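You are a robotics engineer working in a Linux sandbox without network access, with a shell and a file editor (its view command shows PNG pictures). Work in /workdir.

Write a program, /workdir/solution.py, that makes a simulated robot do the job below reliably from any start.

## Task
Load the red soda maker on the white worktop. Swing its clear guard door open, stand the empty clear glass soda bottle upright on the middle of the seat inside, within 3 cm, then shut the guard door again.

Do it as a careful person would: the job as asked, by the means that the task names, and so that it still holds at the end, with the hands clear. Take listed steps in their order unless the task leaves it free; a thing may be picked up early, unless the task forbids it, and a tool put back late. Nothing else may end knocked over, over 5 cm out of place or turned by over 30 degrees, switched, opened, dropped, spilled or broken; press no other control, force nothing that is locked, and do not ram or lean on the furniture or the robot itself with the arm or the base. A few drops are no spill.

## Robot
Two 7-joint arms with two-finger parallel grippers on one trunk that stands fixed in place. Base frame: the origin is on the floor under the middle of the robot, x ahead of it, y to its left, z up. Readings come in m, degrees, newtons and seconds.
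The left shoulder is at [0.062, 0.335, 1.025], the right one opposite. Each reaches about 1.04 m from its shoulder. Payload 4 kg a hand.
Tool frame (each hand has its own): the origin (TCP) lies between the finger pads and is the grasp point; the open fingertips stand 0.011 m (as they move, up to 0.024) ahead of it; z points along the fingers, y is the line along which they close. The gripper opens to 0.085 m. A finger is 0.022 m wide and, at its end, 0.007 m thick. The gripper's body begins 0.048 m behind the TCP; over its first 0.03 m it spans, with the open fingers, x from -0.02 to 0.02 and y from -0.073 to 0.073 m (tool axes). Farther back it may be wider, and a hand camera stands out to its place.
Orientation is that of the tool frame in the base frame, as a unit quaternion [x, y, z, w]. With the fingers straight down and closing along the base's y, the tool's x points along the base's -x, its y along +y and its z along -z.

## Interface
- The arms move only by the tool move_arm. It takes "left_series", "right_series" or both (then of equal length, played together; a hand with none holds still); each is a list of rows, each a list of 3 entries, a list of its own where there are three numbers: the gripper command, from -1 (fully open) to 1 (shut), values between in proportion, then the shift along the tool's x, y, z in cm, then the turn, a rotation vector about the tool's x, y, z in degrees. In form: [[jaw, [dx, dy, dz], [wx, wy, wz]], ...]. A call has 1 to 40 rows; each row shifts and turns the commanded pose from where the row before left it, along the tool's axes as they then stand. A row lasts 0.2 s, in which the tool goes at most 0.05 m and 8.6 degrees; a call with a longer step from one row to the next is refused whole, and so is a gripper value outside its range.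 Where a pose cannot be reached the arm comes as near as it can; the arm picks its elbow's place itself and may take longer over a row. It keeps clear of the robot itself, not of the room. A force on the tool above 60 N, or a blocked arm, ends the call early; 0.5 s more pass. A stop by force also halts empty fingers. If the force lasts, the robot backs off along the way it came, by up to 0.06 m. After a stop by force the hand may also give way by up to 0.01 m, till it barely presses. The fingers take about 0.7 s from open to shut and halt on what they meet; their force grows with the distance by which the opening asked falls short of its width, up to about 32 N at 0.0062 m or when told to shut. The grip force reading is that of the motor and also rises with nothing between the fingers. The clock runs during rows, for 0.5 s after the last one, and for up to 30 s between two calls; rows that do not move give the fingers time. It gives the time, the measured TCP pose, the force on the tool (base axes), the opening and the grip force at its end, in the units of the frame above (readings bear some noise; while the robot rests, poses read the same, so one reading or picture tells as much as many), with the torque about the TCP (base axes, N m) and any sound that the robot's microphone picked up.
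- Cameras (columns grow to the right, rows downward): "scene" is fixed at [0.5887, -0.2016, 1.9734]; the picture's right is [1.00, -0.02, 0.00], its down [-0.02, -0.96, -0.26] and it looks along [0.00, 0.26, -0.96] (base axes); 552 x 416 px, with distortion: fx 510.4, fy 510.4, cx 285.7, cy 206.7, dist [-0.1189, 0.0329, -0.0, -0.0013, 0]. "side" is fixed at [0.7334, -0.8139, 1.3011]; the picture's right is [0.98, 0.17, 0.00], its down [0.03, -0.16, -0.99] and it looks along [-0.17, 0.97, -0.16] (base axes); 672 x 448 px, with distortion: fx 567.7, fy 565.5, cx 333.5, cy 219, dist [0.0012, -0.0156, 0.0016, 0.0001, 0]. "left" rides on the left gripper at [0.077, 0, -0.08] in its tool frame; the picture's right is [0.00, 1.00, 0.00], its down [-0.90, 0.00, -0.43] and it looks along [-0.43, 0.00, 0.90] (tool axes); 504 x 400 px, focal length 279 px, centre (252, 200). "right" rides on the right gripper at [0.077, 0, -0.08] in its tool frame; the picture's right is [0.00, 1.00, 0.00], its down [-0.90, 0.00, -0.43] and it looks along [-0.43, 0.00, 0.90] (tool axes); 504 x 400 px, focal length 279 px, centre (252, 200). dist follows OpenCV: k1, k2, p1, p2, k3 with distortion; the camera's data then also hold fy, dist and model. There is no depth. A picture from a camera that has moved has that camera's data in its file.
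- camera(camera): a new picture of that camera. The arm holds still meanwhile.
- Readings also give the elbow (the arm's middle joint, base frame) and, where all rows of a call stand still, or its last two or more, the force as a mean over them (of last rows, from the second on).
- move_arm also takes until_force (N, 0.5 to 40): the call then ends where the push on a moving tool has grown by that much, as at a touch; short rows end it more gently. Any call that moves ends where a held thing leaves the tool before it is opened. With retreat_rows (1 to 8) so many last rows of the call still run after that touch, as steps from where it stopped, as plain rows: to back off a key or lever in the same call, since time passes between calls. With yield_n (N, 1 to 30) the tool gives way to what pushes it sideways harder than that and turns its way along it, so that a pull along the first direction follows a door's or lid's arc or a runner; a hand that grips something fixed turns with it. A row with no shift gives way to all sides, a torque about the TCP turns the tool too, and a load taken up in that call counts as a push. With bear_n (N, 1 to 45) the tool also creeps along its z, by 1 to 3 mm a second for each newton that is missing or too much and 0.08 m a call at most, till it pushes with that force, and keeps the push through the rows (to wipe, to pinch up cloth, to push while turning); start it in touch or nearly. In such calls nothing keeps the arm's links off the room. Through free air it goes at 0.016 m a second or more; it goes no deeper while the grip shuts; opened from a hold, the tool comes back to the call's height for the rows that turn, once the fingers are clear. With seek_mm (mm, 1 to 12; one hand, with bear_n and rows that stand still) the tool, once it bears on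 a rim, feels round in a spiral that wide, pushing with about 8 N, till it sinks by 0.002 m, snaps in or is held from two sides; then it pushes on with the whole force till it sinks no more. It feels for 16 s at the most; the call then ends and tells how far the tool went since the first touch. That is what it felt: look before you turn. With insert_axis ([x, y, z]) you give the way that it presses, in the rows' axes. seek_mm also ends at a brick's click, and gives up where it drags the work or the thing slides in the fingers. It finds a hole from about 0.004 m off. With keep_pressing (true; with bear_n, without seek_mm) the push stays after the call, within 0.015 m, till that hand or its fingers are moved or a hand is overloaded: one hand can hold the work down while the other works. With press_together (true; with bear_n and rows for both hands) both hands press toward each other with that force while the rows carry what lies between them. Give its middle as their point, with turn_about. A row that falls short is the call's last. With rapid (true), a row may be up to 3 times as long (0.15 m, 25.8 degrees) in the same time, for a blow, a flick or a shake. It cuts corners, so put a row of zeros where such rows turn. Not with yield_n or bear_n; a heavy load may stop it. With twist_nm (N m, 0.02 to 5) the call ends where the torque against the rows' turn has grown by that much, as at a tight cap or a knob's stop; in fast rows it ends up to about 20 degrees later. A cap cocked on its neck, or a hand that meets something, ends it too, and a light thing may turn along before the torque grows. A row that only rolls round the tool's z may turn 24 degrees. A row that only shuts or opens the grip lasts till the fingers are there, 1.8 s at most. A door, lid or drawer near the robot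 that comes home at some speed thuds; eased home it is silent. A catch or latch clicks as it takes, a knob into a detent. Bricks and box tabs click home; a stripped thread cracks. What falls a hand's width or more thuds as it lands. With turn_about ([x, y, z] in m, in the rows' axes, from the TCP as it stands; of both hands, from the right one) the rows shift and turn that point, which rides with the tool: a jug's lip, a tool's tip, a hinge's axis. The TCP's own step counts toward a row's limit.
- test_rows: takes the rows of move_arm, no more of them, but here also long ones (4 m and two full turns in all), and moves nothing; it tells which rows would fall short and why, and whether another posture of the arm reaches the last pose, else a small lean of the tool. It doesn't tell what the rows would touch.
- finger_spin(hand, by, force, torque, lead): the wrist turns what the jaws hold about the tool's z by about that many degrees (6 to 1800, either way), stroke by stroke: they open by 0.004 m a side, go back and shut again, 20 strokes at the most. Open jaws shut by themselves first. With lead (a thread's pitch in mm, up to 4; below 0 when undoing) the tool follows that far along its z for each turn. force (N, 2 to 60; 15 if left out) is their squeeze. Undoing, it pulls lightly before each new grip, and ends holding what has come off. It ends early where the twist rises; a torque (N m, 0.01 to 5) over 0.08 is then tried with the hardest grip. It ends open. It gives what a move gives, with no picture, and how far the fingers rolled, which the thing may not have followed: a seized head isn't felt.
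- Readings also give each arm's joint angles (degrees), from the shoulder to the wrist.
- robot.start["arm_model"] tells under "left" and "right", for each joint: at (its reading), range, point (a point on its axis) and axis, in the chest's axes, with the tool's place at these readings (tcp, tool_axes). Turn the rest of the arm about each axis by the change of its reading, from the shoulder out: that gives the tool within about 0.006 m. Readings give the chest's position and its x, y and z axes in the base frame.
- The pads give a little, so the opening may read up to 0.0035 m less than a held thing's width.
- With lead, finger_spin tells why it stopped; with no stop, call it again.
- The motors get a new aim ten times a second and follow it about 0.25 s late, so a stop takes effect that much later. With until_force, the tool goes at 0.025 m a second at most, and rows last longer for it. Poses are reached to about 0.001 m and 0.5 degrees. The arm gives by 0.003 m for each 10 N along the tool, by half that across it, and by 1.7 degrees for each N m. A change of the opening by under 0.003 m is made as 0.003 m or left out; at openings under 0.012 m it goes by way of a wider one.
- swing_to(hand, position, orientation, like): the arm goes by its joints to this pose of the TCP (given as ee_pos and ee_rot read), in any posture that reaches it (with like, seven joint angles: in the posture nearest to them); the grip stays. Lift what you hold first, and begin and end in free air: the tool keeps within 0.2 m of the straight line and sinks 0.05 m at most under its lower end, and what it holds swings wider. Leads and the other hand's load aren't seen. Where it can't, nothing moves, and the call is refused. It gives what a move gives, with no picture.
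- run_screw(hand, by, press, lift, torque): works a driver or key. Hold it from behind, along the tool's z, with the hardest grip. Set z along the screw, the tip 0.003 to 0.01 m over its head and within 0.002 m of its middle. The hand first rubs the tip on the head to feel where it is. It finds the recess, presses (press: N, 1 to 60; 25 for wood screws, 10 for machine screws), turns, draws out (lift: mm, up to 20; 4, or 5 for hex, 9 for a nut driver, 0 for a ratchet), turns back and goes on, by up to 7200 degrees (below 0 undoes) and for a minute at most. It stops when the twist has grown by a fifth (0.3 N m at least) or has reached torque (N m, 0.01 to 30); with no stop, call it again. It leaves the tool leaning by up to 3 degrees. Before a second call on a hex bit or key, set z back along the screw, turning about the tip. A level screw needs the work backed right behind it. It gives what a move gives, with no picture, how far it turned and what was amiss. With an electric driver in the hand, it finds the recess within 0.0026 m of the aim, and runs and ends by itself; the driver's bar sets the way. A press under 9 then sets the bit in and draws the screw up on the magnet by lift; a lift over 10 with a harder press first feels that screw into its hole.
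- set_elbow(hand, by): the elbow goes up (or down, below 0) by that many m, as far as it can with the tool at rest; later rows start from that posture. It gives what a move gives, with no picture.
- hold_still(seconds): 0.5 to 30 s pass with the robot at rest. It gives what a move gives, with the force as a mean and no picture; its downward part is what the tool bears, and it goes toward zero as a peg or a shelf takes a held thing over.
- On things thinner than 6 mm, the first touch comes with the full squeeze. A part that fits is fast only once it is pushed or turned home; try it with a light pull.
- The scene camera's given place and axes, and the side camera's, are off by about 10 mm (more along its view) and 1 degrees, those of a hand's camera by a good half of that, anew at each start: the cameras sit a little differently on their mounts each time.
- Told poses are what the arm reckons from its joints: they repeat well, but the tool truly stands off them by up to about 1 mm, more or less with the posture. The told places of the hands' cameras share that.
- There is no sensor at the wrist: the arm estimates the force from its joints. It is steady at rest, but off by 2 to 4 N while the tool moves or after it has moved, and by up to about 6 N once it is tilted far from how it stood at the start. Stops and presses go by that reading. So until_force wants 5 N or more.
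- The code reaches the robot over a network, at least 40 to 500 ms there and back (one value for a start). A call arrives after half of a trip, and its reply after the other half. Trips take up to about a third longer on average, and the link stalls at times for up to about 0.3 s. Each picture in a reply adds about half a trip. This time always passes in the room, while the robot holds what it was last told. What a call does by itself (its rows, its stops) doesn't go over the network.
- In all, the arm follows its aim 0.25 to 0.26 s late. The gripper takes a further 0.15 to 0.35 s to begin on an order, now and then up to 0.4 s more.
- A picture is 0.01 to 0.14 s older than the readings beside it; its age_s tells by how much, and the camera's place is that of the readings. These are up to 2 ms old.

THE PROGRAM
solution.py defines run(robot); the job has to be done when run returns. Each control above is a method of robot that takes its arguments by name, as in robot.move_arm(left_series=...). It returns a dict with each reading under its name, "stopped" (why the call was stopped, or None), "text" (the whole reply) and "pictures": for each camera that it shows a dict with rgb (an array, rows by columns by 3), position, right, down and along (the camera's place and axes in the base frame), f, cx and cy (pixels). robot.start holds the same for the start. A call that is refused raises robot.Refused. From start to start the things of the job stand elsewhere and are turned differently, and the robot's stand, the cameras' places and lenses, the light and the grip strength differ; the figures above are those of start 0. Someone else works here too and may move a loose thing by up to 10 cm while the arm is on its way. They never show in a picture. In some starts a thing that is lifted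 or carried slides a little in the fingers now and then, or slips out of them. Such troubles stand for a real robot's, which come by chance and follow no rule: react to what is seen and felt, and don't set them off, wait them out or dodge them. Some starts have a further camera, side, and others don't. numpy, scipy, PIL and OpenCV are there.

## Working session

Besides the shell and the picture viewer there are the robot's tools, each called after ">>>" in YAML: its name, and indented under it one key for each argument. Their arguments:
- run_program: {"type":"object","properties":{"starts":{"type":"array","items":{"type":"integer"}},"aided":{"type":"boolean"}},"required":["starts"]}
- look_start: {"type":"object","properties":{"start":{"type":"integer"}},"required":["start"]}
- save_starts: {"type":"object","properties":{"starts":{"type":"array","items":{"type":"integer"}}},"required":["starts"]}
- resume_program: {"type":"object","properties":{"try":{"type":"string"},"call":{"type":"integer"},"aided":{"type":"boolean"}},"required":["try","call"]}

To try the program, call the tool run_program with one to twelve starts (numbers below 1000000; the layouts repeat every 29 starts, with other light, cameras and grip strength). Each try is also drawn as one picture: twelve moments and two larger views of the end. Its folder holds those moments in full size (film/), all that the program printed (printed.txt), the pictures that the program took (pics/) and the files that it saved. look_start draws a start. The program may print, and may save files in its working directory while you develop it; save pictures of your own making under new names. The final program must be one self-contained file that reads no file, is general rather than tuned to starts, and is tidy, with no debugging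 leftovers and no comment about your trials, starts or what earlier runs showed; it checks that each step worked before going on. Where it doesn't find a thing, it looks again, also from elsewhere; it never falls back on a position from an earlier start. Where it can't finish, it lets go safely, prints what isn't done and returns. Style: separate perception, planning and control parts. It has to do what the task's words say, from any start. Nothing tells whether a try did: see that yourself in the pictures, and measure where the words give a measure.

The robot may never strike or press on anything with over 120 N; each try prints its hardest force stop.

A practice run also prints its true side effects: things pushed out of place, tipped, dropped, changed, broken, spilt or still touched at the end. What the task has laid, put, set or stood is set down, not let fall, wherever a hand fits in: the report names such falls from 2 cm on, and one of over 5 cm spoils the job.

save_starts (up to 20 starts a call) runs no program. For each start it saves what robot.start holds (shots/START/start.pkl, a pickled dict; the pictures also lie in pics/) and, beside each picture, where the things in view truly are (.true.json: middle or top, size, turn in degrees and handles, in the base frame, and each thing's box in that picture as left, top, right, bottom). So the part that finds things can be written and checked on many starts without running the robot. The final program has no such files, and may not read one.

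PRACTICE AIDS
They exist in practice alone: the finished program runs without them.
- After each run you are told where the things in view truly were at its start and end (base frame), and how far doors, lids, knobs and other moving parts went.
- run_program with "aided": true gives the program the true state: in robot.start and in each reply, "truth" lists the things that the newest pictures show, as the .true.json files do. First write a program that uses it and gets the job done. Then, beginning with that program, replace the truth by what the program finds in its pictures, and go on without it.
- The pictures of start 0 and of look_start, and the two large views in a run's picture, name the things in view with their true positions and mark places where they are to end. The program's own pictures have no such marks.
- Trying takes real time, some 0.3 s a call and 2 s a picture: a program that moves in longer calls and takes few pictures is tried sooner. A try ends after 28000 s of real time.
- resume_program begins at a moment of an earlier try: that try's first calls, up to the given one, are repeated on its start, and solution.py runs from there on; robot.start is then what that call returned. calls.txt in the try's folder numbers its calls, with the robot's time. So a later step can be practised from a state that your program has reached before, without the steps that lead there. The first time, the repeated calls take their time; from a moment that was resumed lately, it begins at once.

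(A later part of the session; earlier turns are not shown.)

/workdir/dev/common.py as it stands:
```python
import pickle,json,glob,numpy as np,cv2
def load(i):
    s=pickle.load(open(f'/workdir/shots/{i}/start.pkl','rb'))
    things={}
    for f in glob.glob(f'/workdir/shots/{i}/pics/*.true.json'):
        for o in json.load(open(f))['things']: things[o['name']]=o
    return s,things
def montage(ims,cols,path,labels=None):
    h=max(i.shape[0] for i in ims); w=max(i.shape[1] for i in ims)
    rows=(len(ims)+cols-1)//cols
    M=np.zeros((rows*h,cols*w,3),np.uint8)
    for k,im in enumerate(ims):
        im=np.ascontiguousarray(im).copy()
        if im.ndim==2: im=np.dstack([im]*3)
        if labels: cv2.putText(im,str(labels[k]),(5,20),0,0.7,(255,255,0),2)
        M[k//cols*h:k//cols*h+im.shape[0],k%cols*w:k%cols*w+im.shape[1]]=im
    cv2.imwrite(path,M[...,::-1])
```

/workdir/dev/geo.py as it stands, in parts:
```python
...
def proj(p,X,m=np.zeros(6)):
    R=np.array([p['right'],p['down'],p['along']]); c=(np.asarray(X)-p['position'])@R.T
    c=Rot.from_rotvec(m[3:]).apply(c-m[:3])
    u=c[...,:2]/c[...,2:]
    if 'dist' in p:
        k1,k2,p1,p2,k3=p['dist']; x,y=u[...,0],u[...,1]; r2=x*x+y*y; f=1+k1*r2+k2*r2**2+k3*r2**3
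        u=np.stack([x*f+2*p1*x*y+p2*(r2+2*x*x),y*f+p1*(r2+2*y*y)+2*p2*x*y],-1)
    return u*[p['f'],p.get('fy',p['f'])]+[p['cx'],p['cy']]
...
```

>>> resume_program:
  try: "006_start13"
  call: 41
  aided: true

```text
start 13: the program crashed; ended at 143 s after 50 calls; force stops 0; side effects: none; picture: runs/007_start13/film.png
truly, at the start (base frame, m): soda maker guard door middle [0.833, -0.007, 1.16], turned to 0.0 degrees (shut 0.0, open 110.0); soda bottle middle [0.711, -0.269, 1.035], turned -102.0 degrees; soda maker cabin top [0.915, 0.0, 0.93], turned -90.0 degrees; spotted red wine glass middle [0.625, 0.162, 1.017], turned 15.0 degrees; spotted white wine glass middle [0.625, 0.032, 1.007], turned 143.0 degrees
truly, at the end (base frame, m): soda maker guard door middle [0.749, 0.095, 1.16], turned to 107.2 degrees (shut 0.0, open 110.0); soda bottle middle [0.711, -0.269, 1.035], turned -102.0 degrees; soda maker cabin top [0.915, 0.0, 0.93], turned -90.0 degrees; spotted white wine glass middle [0.625, 0.032, 1.007], turned 143.0 degrees; spotted red wine glass middle [0.625, 0.162, 1.017], turned 15.0 degrees; soda maker gas key middle [0.836, 0.02, 1.416], slid to -0.0 (shut 0.0, open 0.003); soda maker head middle [0.915, 0.0, 1.404], slid to 0.0 (shut 0.0, open 0.179); gas cylinder valve middle [1.014, -0.115, 1.286], turned to 0.0 degrees (shut 0.0, open 90.0)
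truly, parts that move: soda maker guard door turns from 0 (shut) to 110 (open) degrees: 0 at the start, 0 to 107.2 on the way, 107.2 at the end; soda maker gas key slides from 0 (shut) to 3 (open) mm: -0 at the start, -0 to -0 on the way, -0 at the end; soda maker clamp lever turns from 0 (shut) to 85 (open) degrees: 0 at the start, 0 to 0 on the way, 0 at the end; soda maker head slides from 0 (shut) to 179 (open) mm: 0 at the start, 0 to 0 on the way, 0 at the end; polishing mop turns from 0 (shut) to 360 (open) degrees: 0 at the start, 0 to 0 on the way, 0 at the end; gas cylinder valve turns from 0 (shut) to 90 (open) degrees: 0 at the start, 0 to 0 on the way, 0 at the end; glass polisher power switch turns from 0 (shut) to 70 (open) degrees: 0 at the start, 0 to 0 on the way, 0 at the end
10 0 0 -> [-0.0203 -0.0021  0.2468] [-2.1 -0.5  1.3] 0.0352 True [107.0]
10 0 -0.003 -> [-0.02   -0.0028  0.2458] [-1.7  0.   0.1] 0.0352 True [107.0]
10 0 -0.006 -> [-0.0274 -0.0052  0.245 ] [-0.8  0.9  1.6] 0.0348 True [107.0]
10 0 0.003 -> [-0.0347  0.0021  0.2457] [ 0.  -0.9  1.2] 0.0348 True [107.0]
3 0 -0.003 -> [-0.018  -0.0026  0.2468] [-2.4  1.5 -0.3] 0.0352 True [107.2]
10 -4 -0.006 -> [-0.016  -0.0065  0.246 ] [ 0.7  1.1 -0.5] 0.0352 True [107.2]
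10 4 0 -> [-0.0246  0.0009  0.2449] [0.9 1.7 0.3] 0.0348 True [107.2]
20 0 -0.003 -> [-0.0248 -0.0028  0.2454] [-0.6 -1.5 -1.3] 0.0352 True [107.2]
Traceback (most recent call last):
  File "solution.py", line 60, in run
    h.swing([.50,.0,1.40],ori(-70,55),[30,0,10,80,-30,60,30]); h.pic('g35')
    ~~~~~~~^^^^^^^^^^^^^^^^^^^^^^^^^^^^^^^^^^^^^^^^^^^^^^^^^^
  File "solution.py", line 35, in swing
    s.last=s.r.swing_to(hand=s.h,position=list(p),orientation=list(Rot.from_matrix(R).as_quat()),**k); s.say()
           ~~~~~~~~~~~~^^^^^^^^^^^^^^^^^^^^^^^^^^^^^^^^^^^^^^^^^^^^^^^^^^^^^^^^^^^^^^^^^^^^^^^^^^^^^^
Refused: it found no way there; nothing moved
```

```bash
cd /workdir; cd dev; cat fitdims.py; python -c "
from common import *
ims=[];lab=[]
for i in (0,3,6):
    s,t=load(i)
    for c in ('scene','side','left'):
        if c in s['pictures']: ims.append(s['pictures'][c]['rgb']); lab.append(f'{i} {c}')
montage(ims,3,'../view/a.png',lab)
print(s['pictures']['scene'].keys(), s.keys())
"
```

```text
import sys
from geo import *
for f in ('p0_head','p1_shapes','p2_vision'): exec(open(f+'.py').read())
from scipy.optimize import least_squares
np.set_printoptions(precision=4,suppress=True,linewidth=200)
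V=[]
for run in ('004','005','006'):
    for (n,c),(p,l) in logs(run).items():
        if c not in HANDS: continue
        if run=='005' and n not in ('a','b','c','o10','o30','o50','g'): continue
        if run=='006' and n in ('r','s','t','q','u','v','w','p'): continue
        tr=[t for t in (l.get('truth') or []) if 'door' in t['name']]
        ang=np.radians(tr[0]['now']) if tr else (0 if run=='004' else np.radians(107))
        v=View(run+c,p,Pose(np.array(l[c+'_ee_pos']),Rot.from_quat(l[c+'_ee_rot']).as_matrix()),l[c+'_finger_gap']); v.ang=ang; v.n=n; V.append(v)
maker=Pose(np.array([.915,0,.91]),np.eye(3))
names=sorted({v.name for v in V}); M={n:np.zeros(6) for n in names}
P0=dict(px=.100,py=.099,pz=.008,w=.075,wb=.075,hz=.558,d0=0.,d1=.010,y0=0.,y1=-.016,y2=-.120,y3=-.150,z0=.022,z1=.038,z2=.462,z3=.478,hx=-.036,hy=-.135,hr=.005,h0=.203,h1=.297,ft=0.,fg=0.,fx=.011,fx2=.011)
def model(P,v):
    g=type('o',(),P)
    body=(((-g.px,-g.py,0),(g.px,g.py,g.pz),DARK),((-.075,-g.w,.008),(g.wb,g.w,.02),DARK),((-.075,.065,.02),(g.wb,g.w,.478),DARK),((-.075,-g.w,.02),(g.wb,-.065,.478),DARK),((.065,-.065,.02),(.075,.065,.478),DARK),((-.075,-.075,.478),(.075,.075,g.hz),DARK))
    door=(((g.d0,g.y1,g.z0),(g.d1,g.y0,g.z3),LIGHT),((g.d0,g.y3,g.z0),(g.d1,g.y2,g.z3),LIGHT),((g.d0,g.y2,g.z2),(g.d1,g.y1,g.z3),LIGHT),((g.d0,g.y2,g.z0),(g.d1,g.y1,g.z1),LIGHT),
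      ((g.hx-g.hr,g.hy-g.hr,.21),(g.hx+g.hr,g.hy+g.hr,.29),DARK),((-.03,g.hy-g.hr,g.h0-g.hr),(0,g.hy+g.hr,g.h0+g.hr),DARK),((-.03,g.hy-g.hr,g.h1-g.hr),(0,g.hy+g.hr,g.h1+g.hr),DARK))
    F=[]
    for lo,hi,s in finger_boxes(v.gap+g.fg):
        lo=np.array(lo)+[0,0,g.ft];hi=np.array(hi)+[0,0,g.ft]
        if s==DARK: lo[0]=-g.fx; hi[0]=g.fx2
        F.append((lo,hi,s))
    return [(maker,body),(door_pose(maker,v.ang),door),(v.tool,F)]
def parts(boxes,loc):
    # express points as (box, fraction)
    lo=np.array([b[0] for b in boxes]);hi=np.array([b[1] for b in boxes])
    fr=(loc[:,None]-lo)/(hi-lo); ins=np.all((fr>-1e-6)&(fr<1+1e-6),2)&(((np.abs(fr)<1e-6)|(np.abs(fr-1)<1e-6)).sum(2)>=2)
    k=ins.argmax(1); return k,fr[np.arange(len(k)),k]
P=dict(P0); keys=list(P0)
for it,reach in enumerate([16,12,8,5,3,3,2,2]):
    A=[]
    for v in V:
        cam=v.told.remounted(M[v.name]); S=model(P,v)
        for i in range(3):
            if i==2 and v.gap<.08: continue
            loc,px,nr=visible_edges(v,cam,S,i,.002 if i==2 else .008)
            if not len(loc): continue
            off,con=edge_offsets(v,px,nr,reach); ok=con>.04
            k,fr=parts(S[i][1],loc[ok]); A.append((v,i,k,fr,(px+off[:,None]*nr)[ok],nr[ok]))
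    free=keys if it>2 else []
    def res(x):
        Q=dict(P); Q.update(zip(free,x[6*len(names):])); out=[]; last=None
        for v,i,k,fr,tg,nr in A:
            if v is not last: j=names.index(v.name); cam=v.told.remounted(x[6*j:6*j+6]); S=model(Q,v); last=v
            lo=np.array([b[0] for b in S[i][1]])[k];hi=np.array([b[1] for b in S[i][1]])[k]
            out.append(((cam.project(S[i][0].outward(lo+fr*(hi-lo)))-tg)*nr).sum(1)*(.5 if i==2 else 1))
        out.append(np.array([(Q[k]-P0[k])/.003 for k in free]))
        return np.concatenate(out)
    r=least_squares(res,np.r_[np.concatenate([M[n] for n in names]),[P[k] for k in free]],loss='cauchy',f_scale=reach/4,x_scale=.003,max_nfev=6)
    for j,n in enumerate(names): M[n]=r.x[6*j:6*j+6]
    P.update(zip(free,r.x[6*len(names):])); print(reach,len(r.fun),np.median(np.abs(r.fun)))
print({k:round(float(x),4) for k,x in P.items()})
for n in names: print(n,M[n][:3]*1000,np.degrees(M[n][3:]))
pickle.dump(M,open('mounts.pkl','wb'))
ims=[]
for v in [v for v in V if (v.name,v.n) in [('006left','a2'),('006left','rest'),('006right','g'),('006left','f2')]]:
    im=crop(v.rgb.astype(np.uint8),60,0,444,400,2.2,grid=0); cam=v.told.remounted(M[v.name]); S=model(P,v)
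    for i in range(3):
        loc,px,nr=visible_edges(v,cam,S,i,.002 if i==2 else .008)
        off,con=edge_offsets(v,px,nr,2)
        for q,o,c in zip(px,off,con): cv2.circle(im,tuple(np.round((q-[60,0]+.5)*2.2-.5).astype(int)),1,(0,255,0) if abs(o)<1 and c>.04 else (0,128,255),-1)
    ims.append(im)
montage(ims,2,'../view/a.png')
dict_keys(['position', 'right', 'down', 'along', 'f', 'cx', 'cy', 'fy', 'dist', 'model', 'age_s', 'rgb']) dict_keys(['stopped', 'text', 'time', 'left_ee_pos', 'left_ee_rot', 'left_wrist_force', 'left_ft_torque', 'left_finger_gap', 'left_gripper_force', 'left_joint angles', 'left_elbow', 'right_ee_pos', 'right_ee_rot', 'right_wrist_force', 'right_ft_torque', 'right_finger_gap', 'right_gripper_force', 'right_joint angles', 'right_elbow', 'chest position', 'chest axes', 'pictures', 'arm_model'])
```

View /workdir/view/a.png

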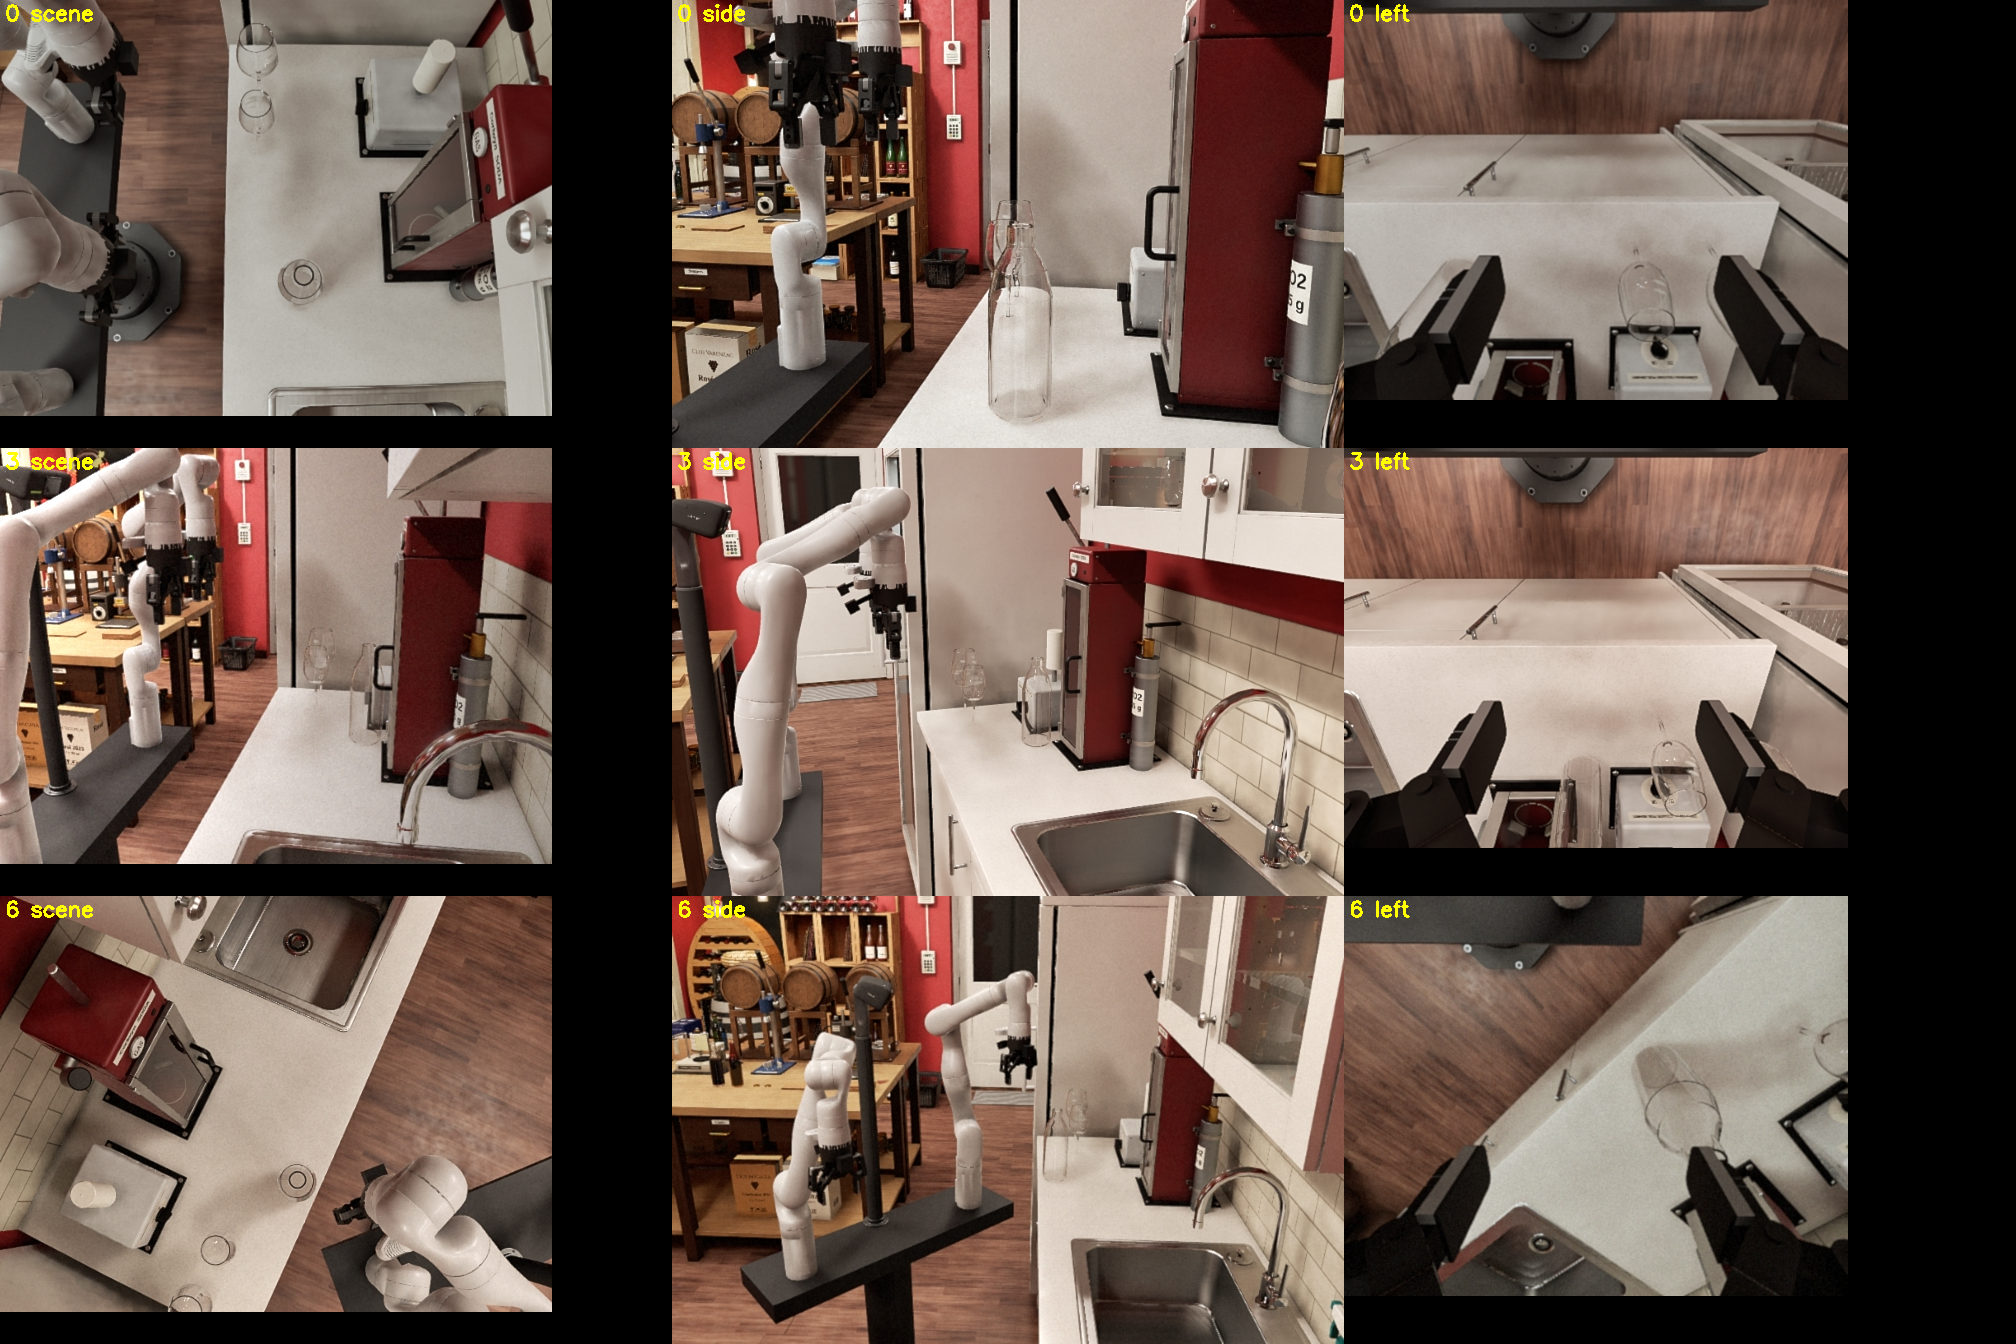

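```bash
cd /workdir/dev; python -c "
from common import *
np.set_printoptions(precision=3,suppress=True,linewidth=200)
for i in range(29):
    s,t=load(i)
    if i==0:
        for k,v in t.items(): print(v)
    c=t['soda maker cabin']; o=np.array(c['top']); a=np.radians(c.get('turn',c.get('yaw_deg',0))+90) if 0 else (np.radians(45) if i==6 else 0)
    R=np.array([[np.cos(a),-np.sin(a)],[np.sin(a),np.cos(a)]])
    f=lambda p:(np.array(p[:2])-o[:2])@R
    print(i,o[:2],'B',f(t['soda bottle']['middle']) if 'soda bottle' in t else None,'G',[f(v['middle']) for k,v in t.items() if 'wine glass' in k],'L',np.array(s['left_ee_pos']),'R',np.array(s['right_ee_pos']))
print(s['arm_model']['left'])
"
```

```text
{'name': 'soda maker guard door', 'centre': [0.833, -0.007, 1.16], 'handles': [[0.792, -0.06, 1.16]], 'moves': 'turns', 'axis': [0.0, 0.0, -1.0], 'pivot': [0.828, 0.075, 0.932], 'now': 0.0, 'shut_open': [0.0, 110.0], 'box': [132, 351, 219, 400]}
{'name': 'soda bottle', 'centre': [0.63, -0.111, 1.035], 'size': [0.084, 0.084, 0.25], 'yaw': 89.0, 'tilt': 0, 'foot_top_z': [0.91, 1.16], 'box': [31, 258, 130, 359]}
{'name': 'soda maker cabin', 'top': [0.915, 0.0, 0.93], 'size': [0.1, 0.1], 'yaw': -90.0}
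{'name': 'spotted white wine glass', 'centre': [0.549, 0.22, 1.007], 'size': [0.074, 0.07, 0.195], 'yaw': 143.0, 'tilt': 0, 'foot_top_z': [0.91, 1.105], 'box': [271, 222, 331, 342]}
{'name': 'spotted red wine glass', 'centre': [0.549, 0.35, 1.017], 'size': [0.088, 0.084, 0.215], 'yaw': 15.0, 'tilt': 0, 'foot_top_z': [0.91, 1.125], 'box': [341, 222, 412, 351]}Traceback (most recent call last):
  File "<string>", line 11, in <module>
    print(i,o[:2],'B',f(t['soda bottle']['middle']) if 'soda bottle' in t else None,'G',[f(v['middle']) for k,v in t.items() if 'wine glass' in k],'L',np.array(s['left_ee_pos']),'R',np.array(s['right_ee_pos']))
                        ~~~~~~~~~~~~~~~~^^^^^^^^^^
KeyError: 'middle'
```

```bash
cd /workdir/dev; cat >> common.py <<'E'
def truth_frame(t):
    c=t['soda maker cabin']; a=np.radians(c['yaw']+90)
    return np.array(c['top'])-[0,0,.02],a
E
python -c "
from common import *
np.set_printoptions(precision=3,suppress=True,linewidth=200)
for i in range(29):
    s,t=load(i)
    o,a=truth_frame(t)
    R=np.array([[np.cos(a),-np.sin(a)],[np.sin(a),np.cos(a)]])
    f=lambda p:(np.array(p[:2])-o[:2])@R
    print(i,o[:2],'B',f(t['soda bottle']['centre']) if 'soda bottle' in t else None,'G',*[f(v['centre']) for k,v in t.items() if 'wine glass' in k],'L',np.array(s['left_ee_pos']),'R',np.array(s['right_ee_pos']))
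print(s['arm_model']['left'])
"
```

```text
0 [0.915 0.   ] B [-0.285 -0.111] G [-0.366  0.22 ] [-0.366  0.35 ] L [0.34 0.16 1.27] R [ 0.356 -0.121  1.27 ]
1 [ 0.965 -0.05 ] B [-0.251 -0.072] G [-0.29   0.215] [-0.29   0.085] L [0.347 0.145 1.27 ] R [ 0.339 -0.161  1.27 ]
2 [0.915 0.   ] B [-0.266 -0.082] G [-0.231  0.22 ] L [0.354 0.126 1.271] R [ 0.334 -0.173  1.27 ]
3 [0.915 0.   ] B [-0.142  0.117] G [-0.29   0.271] [-0.29   0.401] L [0.346 0.148 1.27 ] R [ 0.359 -0.113  1.27 ]
4 [0.915 0.   ] B [-0.363 -0.098] G [-0.29   0.267] [-0.29   0.397] L [0.352 0.134 1.27 ] R [ 0.348 -0.144  1.27 ]
5 [0.915 0.   ] B [-0.186 -0.221] G [-0.29   0.179] [-0.29   0.049] L [0.351 0.136 1.27 ] R [ 0.325 -0.189  1.27 ]
6 [0.682 0.682] B [-0.38   0.086] G [-0.289  0.278] L [0.271 0.371 1.27 ] R [ 0.374 -0.336  1.129]
7 [ 0.965 -0.05 ] B [-0.316 -0.134] G [-0.29   0.245] [-0.29   0.115] L [0.373 0.335 1.129] R [ 0.327 -0.186  1.27 ]
8 [0.915 0.   ] B [-0.23  -0.067] G [-0.225  0.22 ] L [0.35  0.139 1.27 ] R [ 0.35  -0.138  1.27 ]
9 [0.965 0.   ] B [-0.399  0.05 ] G [-0.29   0.178] [-0.29   0.308] L [0.339 0.164 1.27 ] R [ 0.357 -0.119  1.27 ]
10 [0.965 0.05 ] B [-0.237 -0.243] G [-0.29   0.162] [-0.29   0.292] L [0.33 0.18 1.27] R [ 0.334 -0.174  1.27 ]
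11 [0.965 0.05 ] B [-0.29  -0.095] G [-0.29  0.19] [-0.29  0.06] L [0.337 0.167 1.27 ] R [ 0.339 -0.163  1.27 ]
12 [0.915 0.   ] B [-0.302 -0.107] G [-0.29   0.167] [-0.29   0.037] L [0.341 0.16  1.27 ] R [ 0.355 -0.124  1.27 ]
13 [0.915 0.   ] B [-0.204 -0.269] G [-0.29   0.162] [-0.29   0.032] L [0.351 0.135 1.27 ] R [ 0.339 -0.163  1.27 ]
14 [0.915 0.   ] B [-0.254 -0.172] G [-0.29   0.141] [-0.29   0.271] L [0.341 0.159 1.27 ] R [ 0.35  -0.138  1.27 ]
15 [0.965 0.   ] B [-0.325  0.02 ] G L [0.357 0.121 1.27 ] R [ 0.349 -0.141  1.27 ]
16 [ 0.915 -0.05 ] B [-0.23  -0.137] G [-0.357  0.35 ] [-0.357  0.22 ] L [0.499 0.335 1.13 ] R [ 0.317 -0.202  1.27 ]
17 [0.915 0.   ] B [-0.22   0.161] G [-0.333  0.22 ] [-0.333  0.35 ] L [0.337 0.168 1.27 ] R [ 0.356 -0.121  1.27 ]Traceback (most recent call last):
  File "<string>", line 6, in <module>
    o,a=truth_frame(t)
        ~~~~~~~~~~~^^^
  File "/workdir/dev/common.py", line 19, in truth_frame
    c=t['soda maker cabin']; a=np.radians(c['yaw']+90)
      ~^^^^^^^^^^^^^^^^^^^^
KeyError: 'soda maker cabin'
```

```bash
cd /workdir/dev; python - <<'E'
import re
s=open('common.py').read()
s=s[:s.index('def truth_frame')]+'''def truth_frame(t):
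    if 'soda maker cabin' in t:
        c=t['soda maker cabin']; a=np.radians(c['yaw']+90)
        return np.array(c['top'])-[0,0,.02],a
    return np.array(t['soda maker guard door']['pivot'])+[.087,-.075,-.022],0.
'''
open('common.py','w').write(s)
E
python -c "
from common import *
np.set_printoptions(precision=3,suppress=True,linewidth=200)
for i in range(18,29):
    s,t=load(i)
    o,a=truth_frame(t)
    R=np.array([[np.cos(a),-np.sin(a)],[np.sin(a),np.cos(a)]])
    f=lambda p:(np.array(p[:2])-o[:2])@R
    print(i,o[:2],'B',f(t['soda bottle']['centre']) if 'soda bottle' in t else None,'G',*[f(v['centre']) for k,v in t.items() if 'wine glass' in k],'L',np.array(s['left_ee_pos']),'R',np.array(s['right_ee_pos']))
print(s['arm_model']['left'])
ims=[load(i)[0]['pictures']['scene']['rgb'] for i in range(29)]
montage([cv2.resize(i,None,fx=.6,fy=.6,interpolation=cv2.INTER_AREA) for i in ims],6,'../view/a.png',list(range(29)))
"
```

```text
18 [ 0.965 -0.05 ] B [-0.306 -0.171] G [-0.29   0.262] [-0.29   0.132] L [0.357 0.12  1.27 ] R [ 0.319 -0.198  1.271]
19 [0.915 0.   ] B [-0.12  -0.158] G [-0.29   0.189] [-0.29   0.059] L [0.34  0.161 1.27 ] R [ 0.329 -0.181  1.27 ]
20 [0.915 0.   ] B [-0.31   0.037] G [-0.341  0.22 ] [-0.341  0.35 ] L [0.335 0.172 1.271] R [ 0.359 -0.112  1.27 ]
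21 [0.965 0.   ] B [-0.13  -0.158] G [-0.255  0.22 ] L [0.348 0.142 1.27 ] R [ 0.342 -0.157  1.27 ]
22 [0.915 0.   ] B [-0.292  0.113] G [-0.212  0.22 ] L [0.348 0.143 1.269] R [ 0.342 -0.156  1.27 ]
23 [ 0.915 -0.05 ] B [-0.352 -0.053] G [-0.29   0.295] [-0.29   0.165] L [0.373 0.336 1.129] R [ 0.317 -0.203  1.27 ]
24 [ 0.915 -0.05 ] B [-0.297 -0.197] G [-0.29  0.18] [-0.29  0.31] L [0.35  0.138 1.27 ] R [ 0.307 -0.217  1.27 ]
25 [0.915 0.   ] B [-0.402  0.057] G [-0.333  0.22 ] [-0.333  0.35 ] L [0.348 0.14  1.271] R [ 0.334 -0.173  1.27 ]
26 [0.915 0.   ] B [-0.294 -0.049] G [-0.29   0.276] [-0.29   0.406] L [0.345 0.149 1.27 ] R [ 0.332 -0.178  1.27 ]
27 [0.965 0.05 ] B [-0.317 -0.23 ] G [-0.29   0.141] [-0.29   0.271] L [0.345 0.15  1.27 ] R [ 0.35  -0.138  1.27 ]
28 [0.965 0.   ] B [-0.233 -0.142] G L [0.355 0.123 1.27 ] R [ 0.334 -0.173  1.27 ]
{'at': [31.94, 11.1, -4.13, 52.2, 0.87, 116.81, 144.46], 'range': [[-175.0, 175.0], [-126.0, 126.0], [-175.0, 175.0], [2.0, 145.0], [-175.0, 175.0], [-117.0, 117.0], [-175.0, 175.0]], 'point': [[0.06, 0.33, -0.1284], [0.0628, 0.3346, 0.0], [0.1006, 0.3185, 0.2064], [0.1312, 0.292, 0.413], [0.2788, 0.1785, 0.5068], [0.3557, 0.1233, 0.5545], [0.3553, 0.1232, 0.387]], 'axis': [[0.0, 0.0, -1.0], [0.529, 0.8486, 0.0], [0.1633, -0.1018, 0.9813], [0.5877, 0.809, -0.0139], [0.7262, -0.5198, 0.4498], [0.5822, 0.8131, -0.0003], [-0.0013, 0.0006, -1.0]], 'slides': [False, False, False, False, False, False, False], 'tcp': [0.3552, 0.1233, 0.245], 'tool_axes': [[-1.0, 0.0011, 0.0013], [0.0011, 1.0, 0.0006], [-0.0013, 0.0006, -1.0]]}
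```

View /workdir/view/a.png

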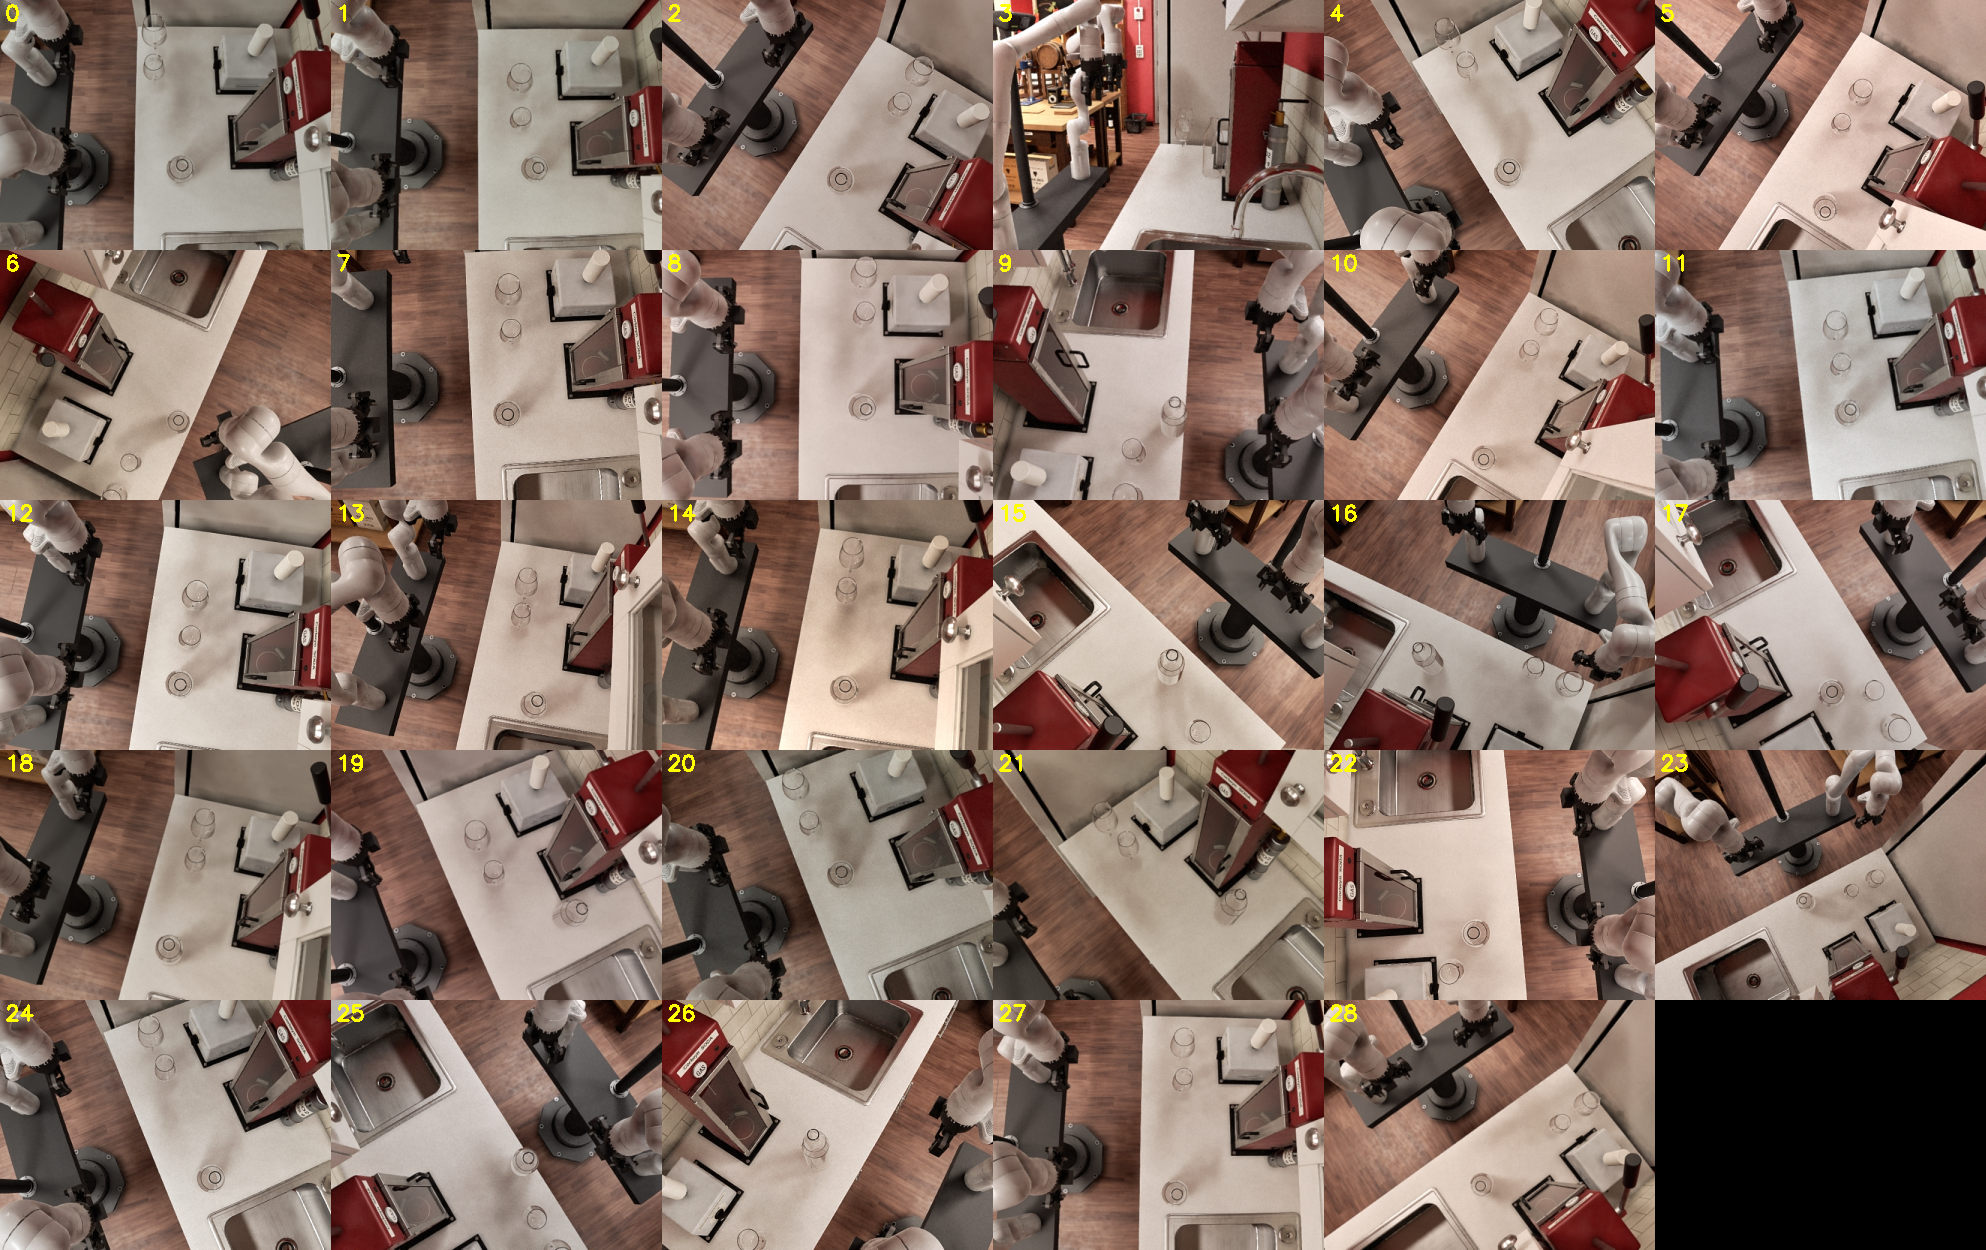

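```bash
cd /workdir/dev; cat > m3.py <<'E'
from geo import *
np.set_printoptions(precision=3,suppress=True,linewidth=200)
ims=[]
def line(im,p,a,b,col):
    X=np.linspace(a,b,30); 
    R=np.array([p['right'],p['down'],p['along']]); ok=((X-p['position'])@R[2])>.05
    u=proj(p,X[ok]); 
    u=u[(np.abs(u-300)<520).all(1)]
    if len(u)>1: cv2.polylines(im,[np.round(u).astype(np.int32)],False,col,1)
def box(im,p,lo,hi,col,f=lambda x:x):
    import itertools
    C=np.array(list(itertools.product(*zip(lo,hi))))
    for i in range(8):
        for j in range(i):
            if bin(i^j).count('1')==1: line(im,p,f(C[i]),f(C[j]),col)
for i,c in ((3,'side'),(6,'side'),(23,'scene'),(16,'scene'),(13,'scene'),(16,'side')):
    s,t=load(i); p=s['pictures'][c]; im=p['rgb'].copy(); o,a=truth_frame(t); R=Rot.from_rotvec([0,0,a])
    f=lambda x:R.apply(x)+o
    box(im,p,(-.06,-.42,.84),(.13,.42,.87),(0,255,0)); box(im,p,(-.03,-.03,.87),(.03,.03,1.7),(0,255,0))
    box(im,p,(-.5,.466,-.91),(.2,1,1.3),(0,255,255),f); box(im,p,(-.19,-1.2,.55),(.18,-.08,1.4),(255,255,0),f); box(im,p,(-.22,-.08,.55),(.18,.15,.8),(255,0,255),f); box(im,p,(-.18,-.62,0),(.15,-.42,.32),(0,0,255),f)
    ims.append(im)
montage(ims,3,'../view/a.png')
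E
python m3.py
```

```text
(no output)
```

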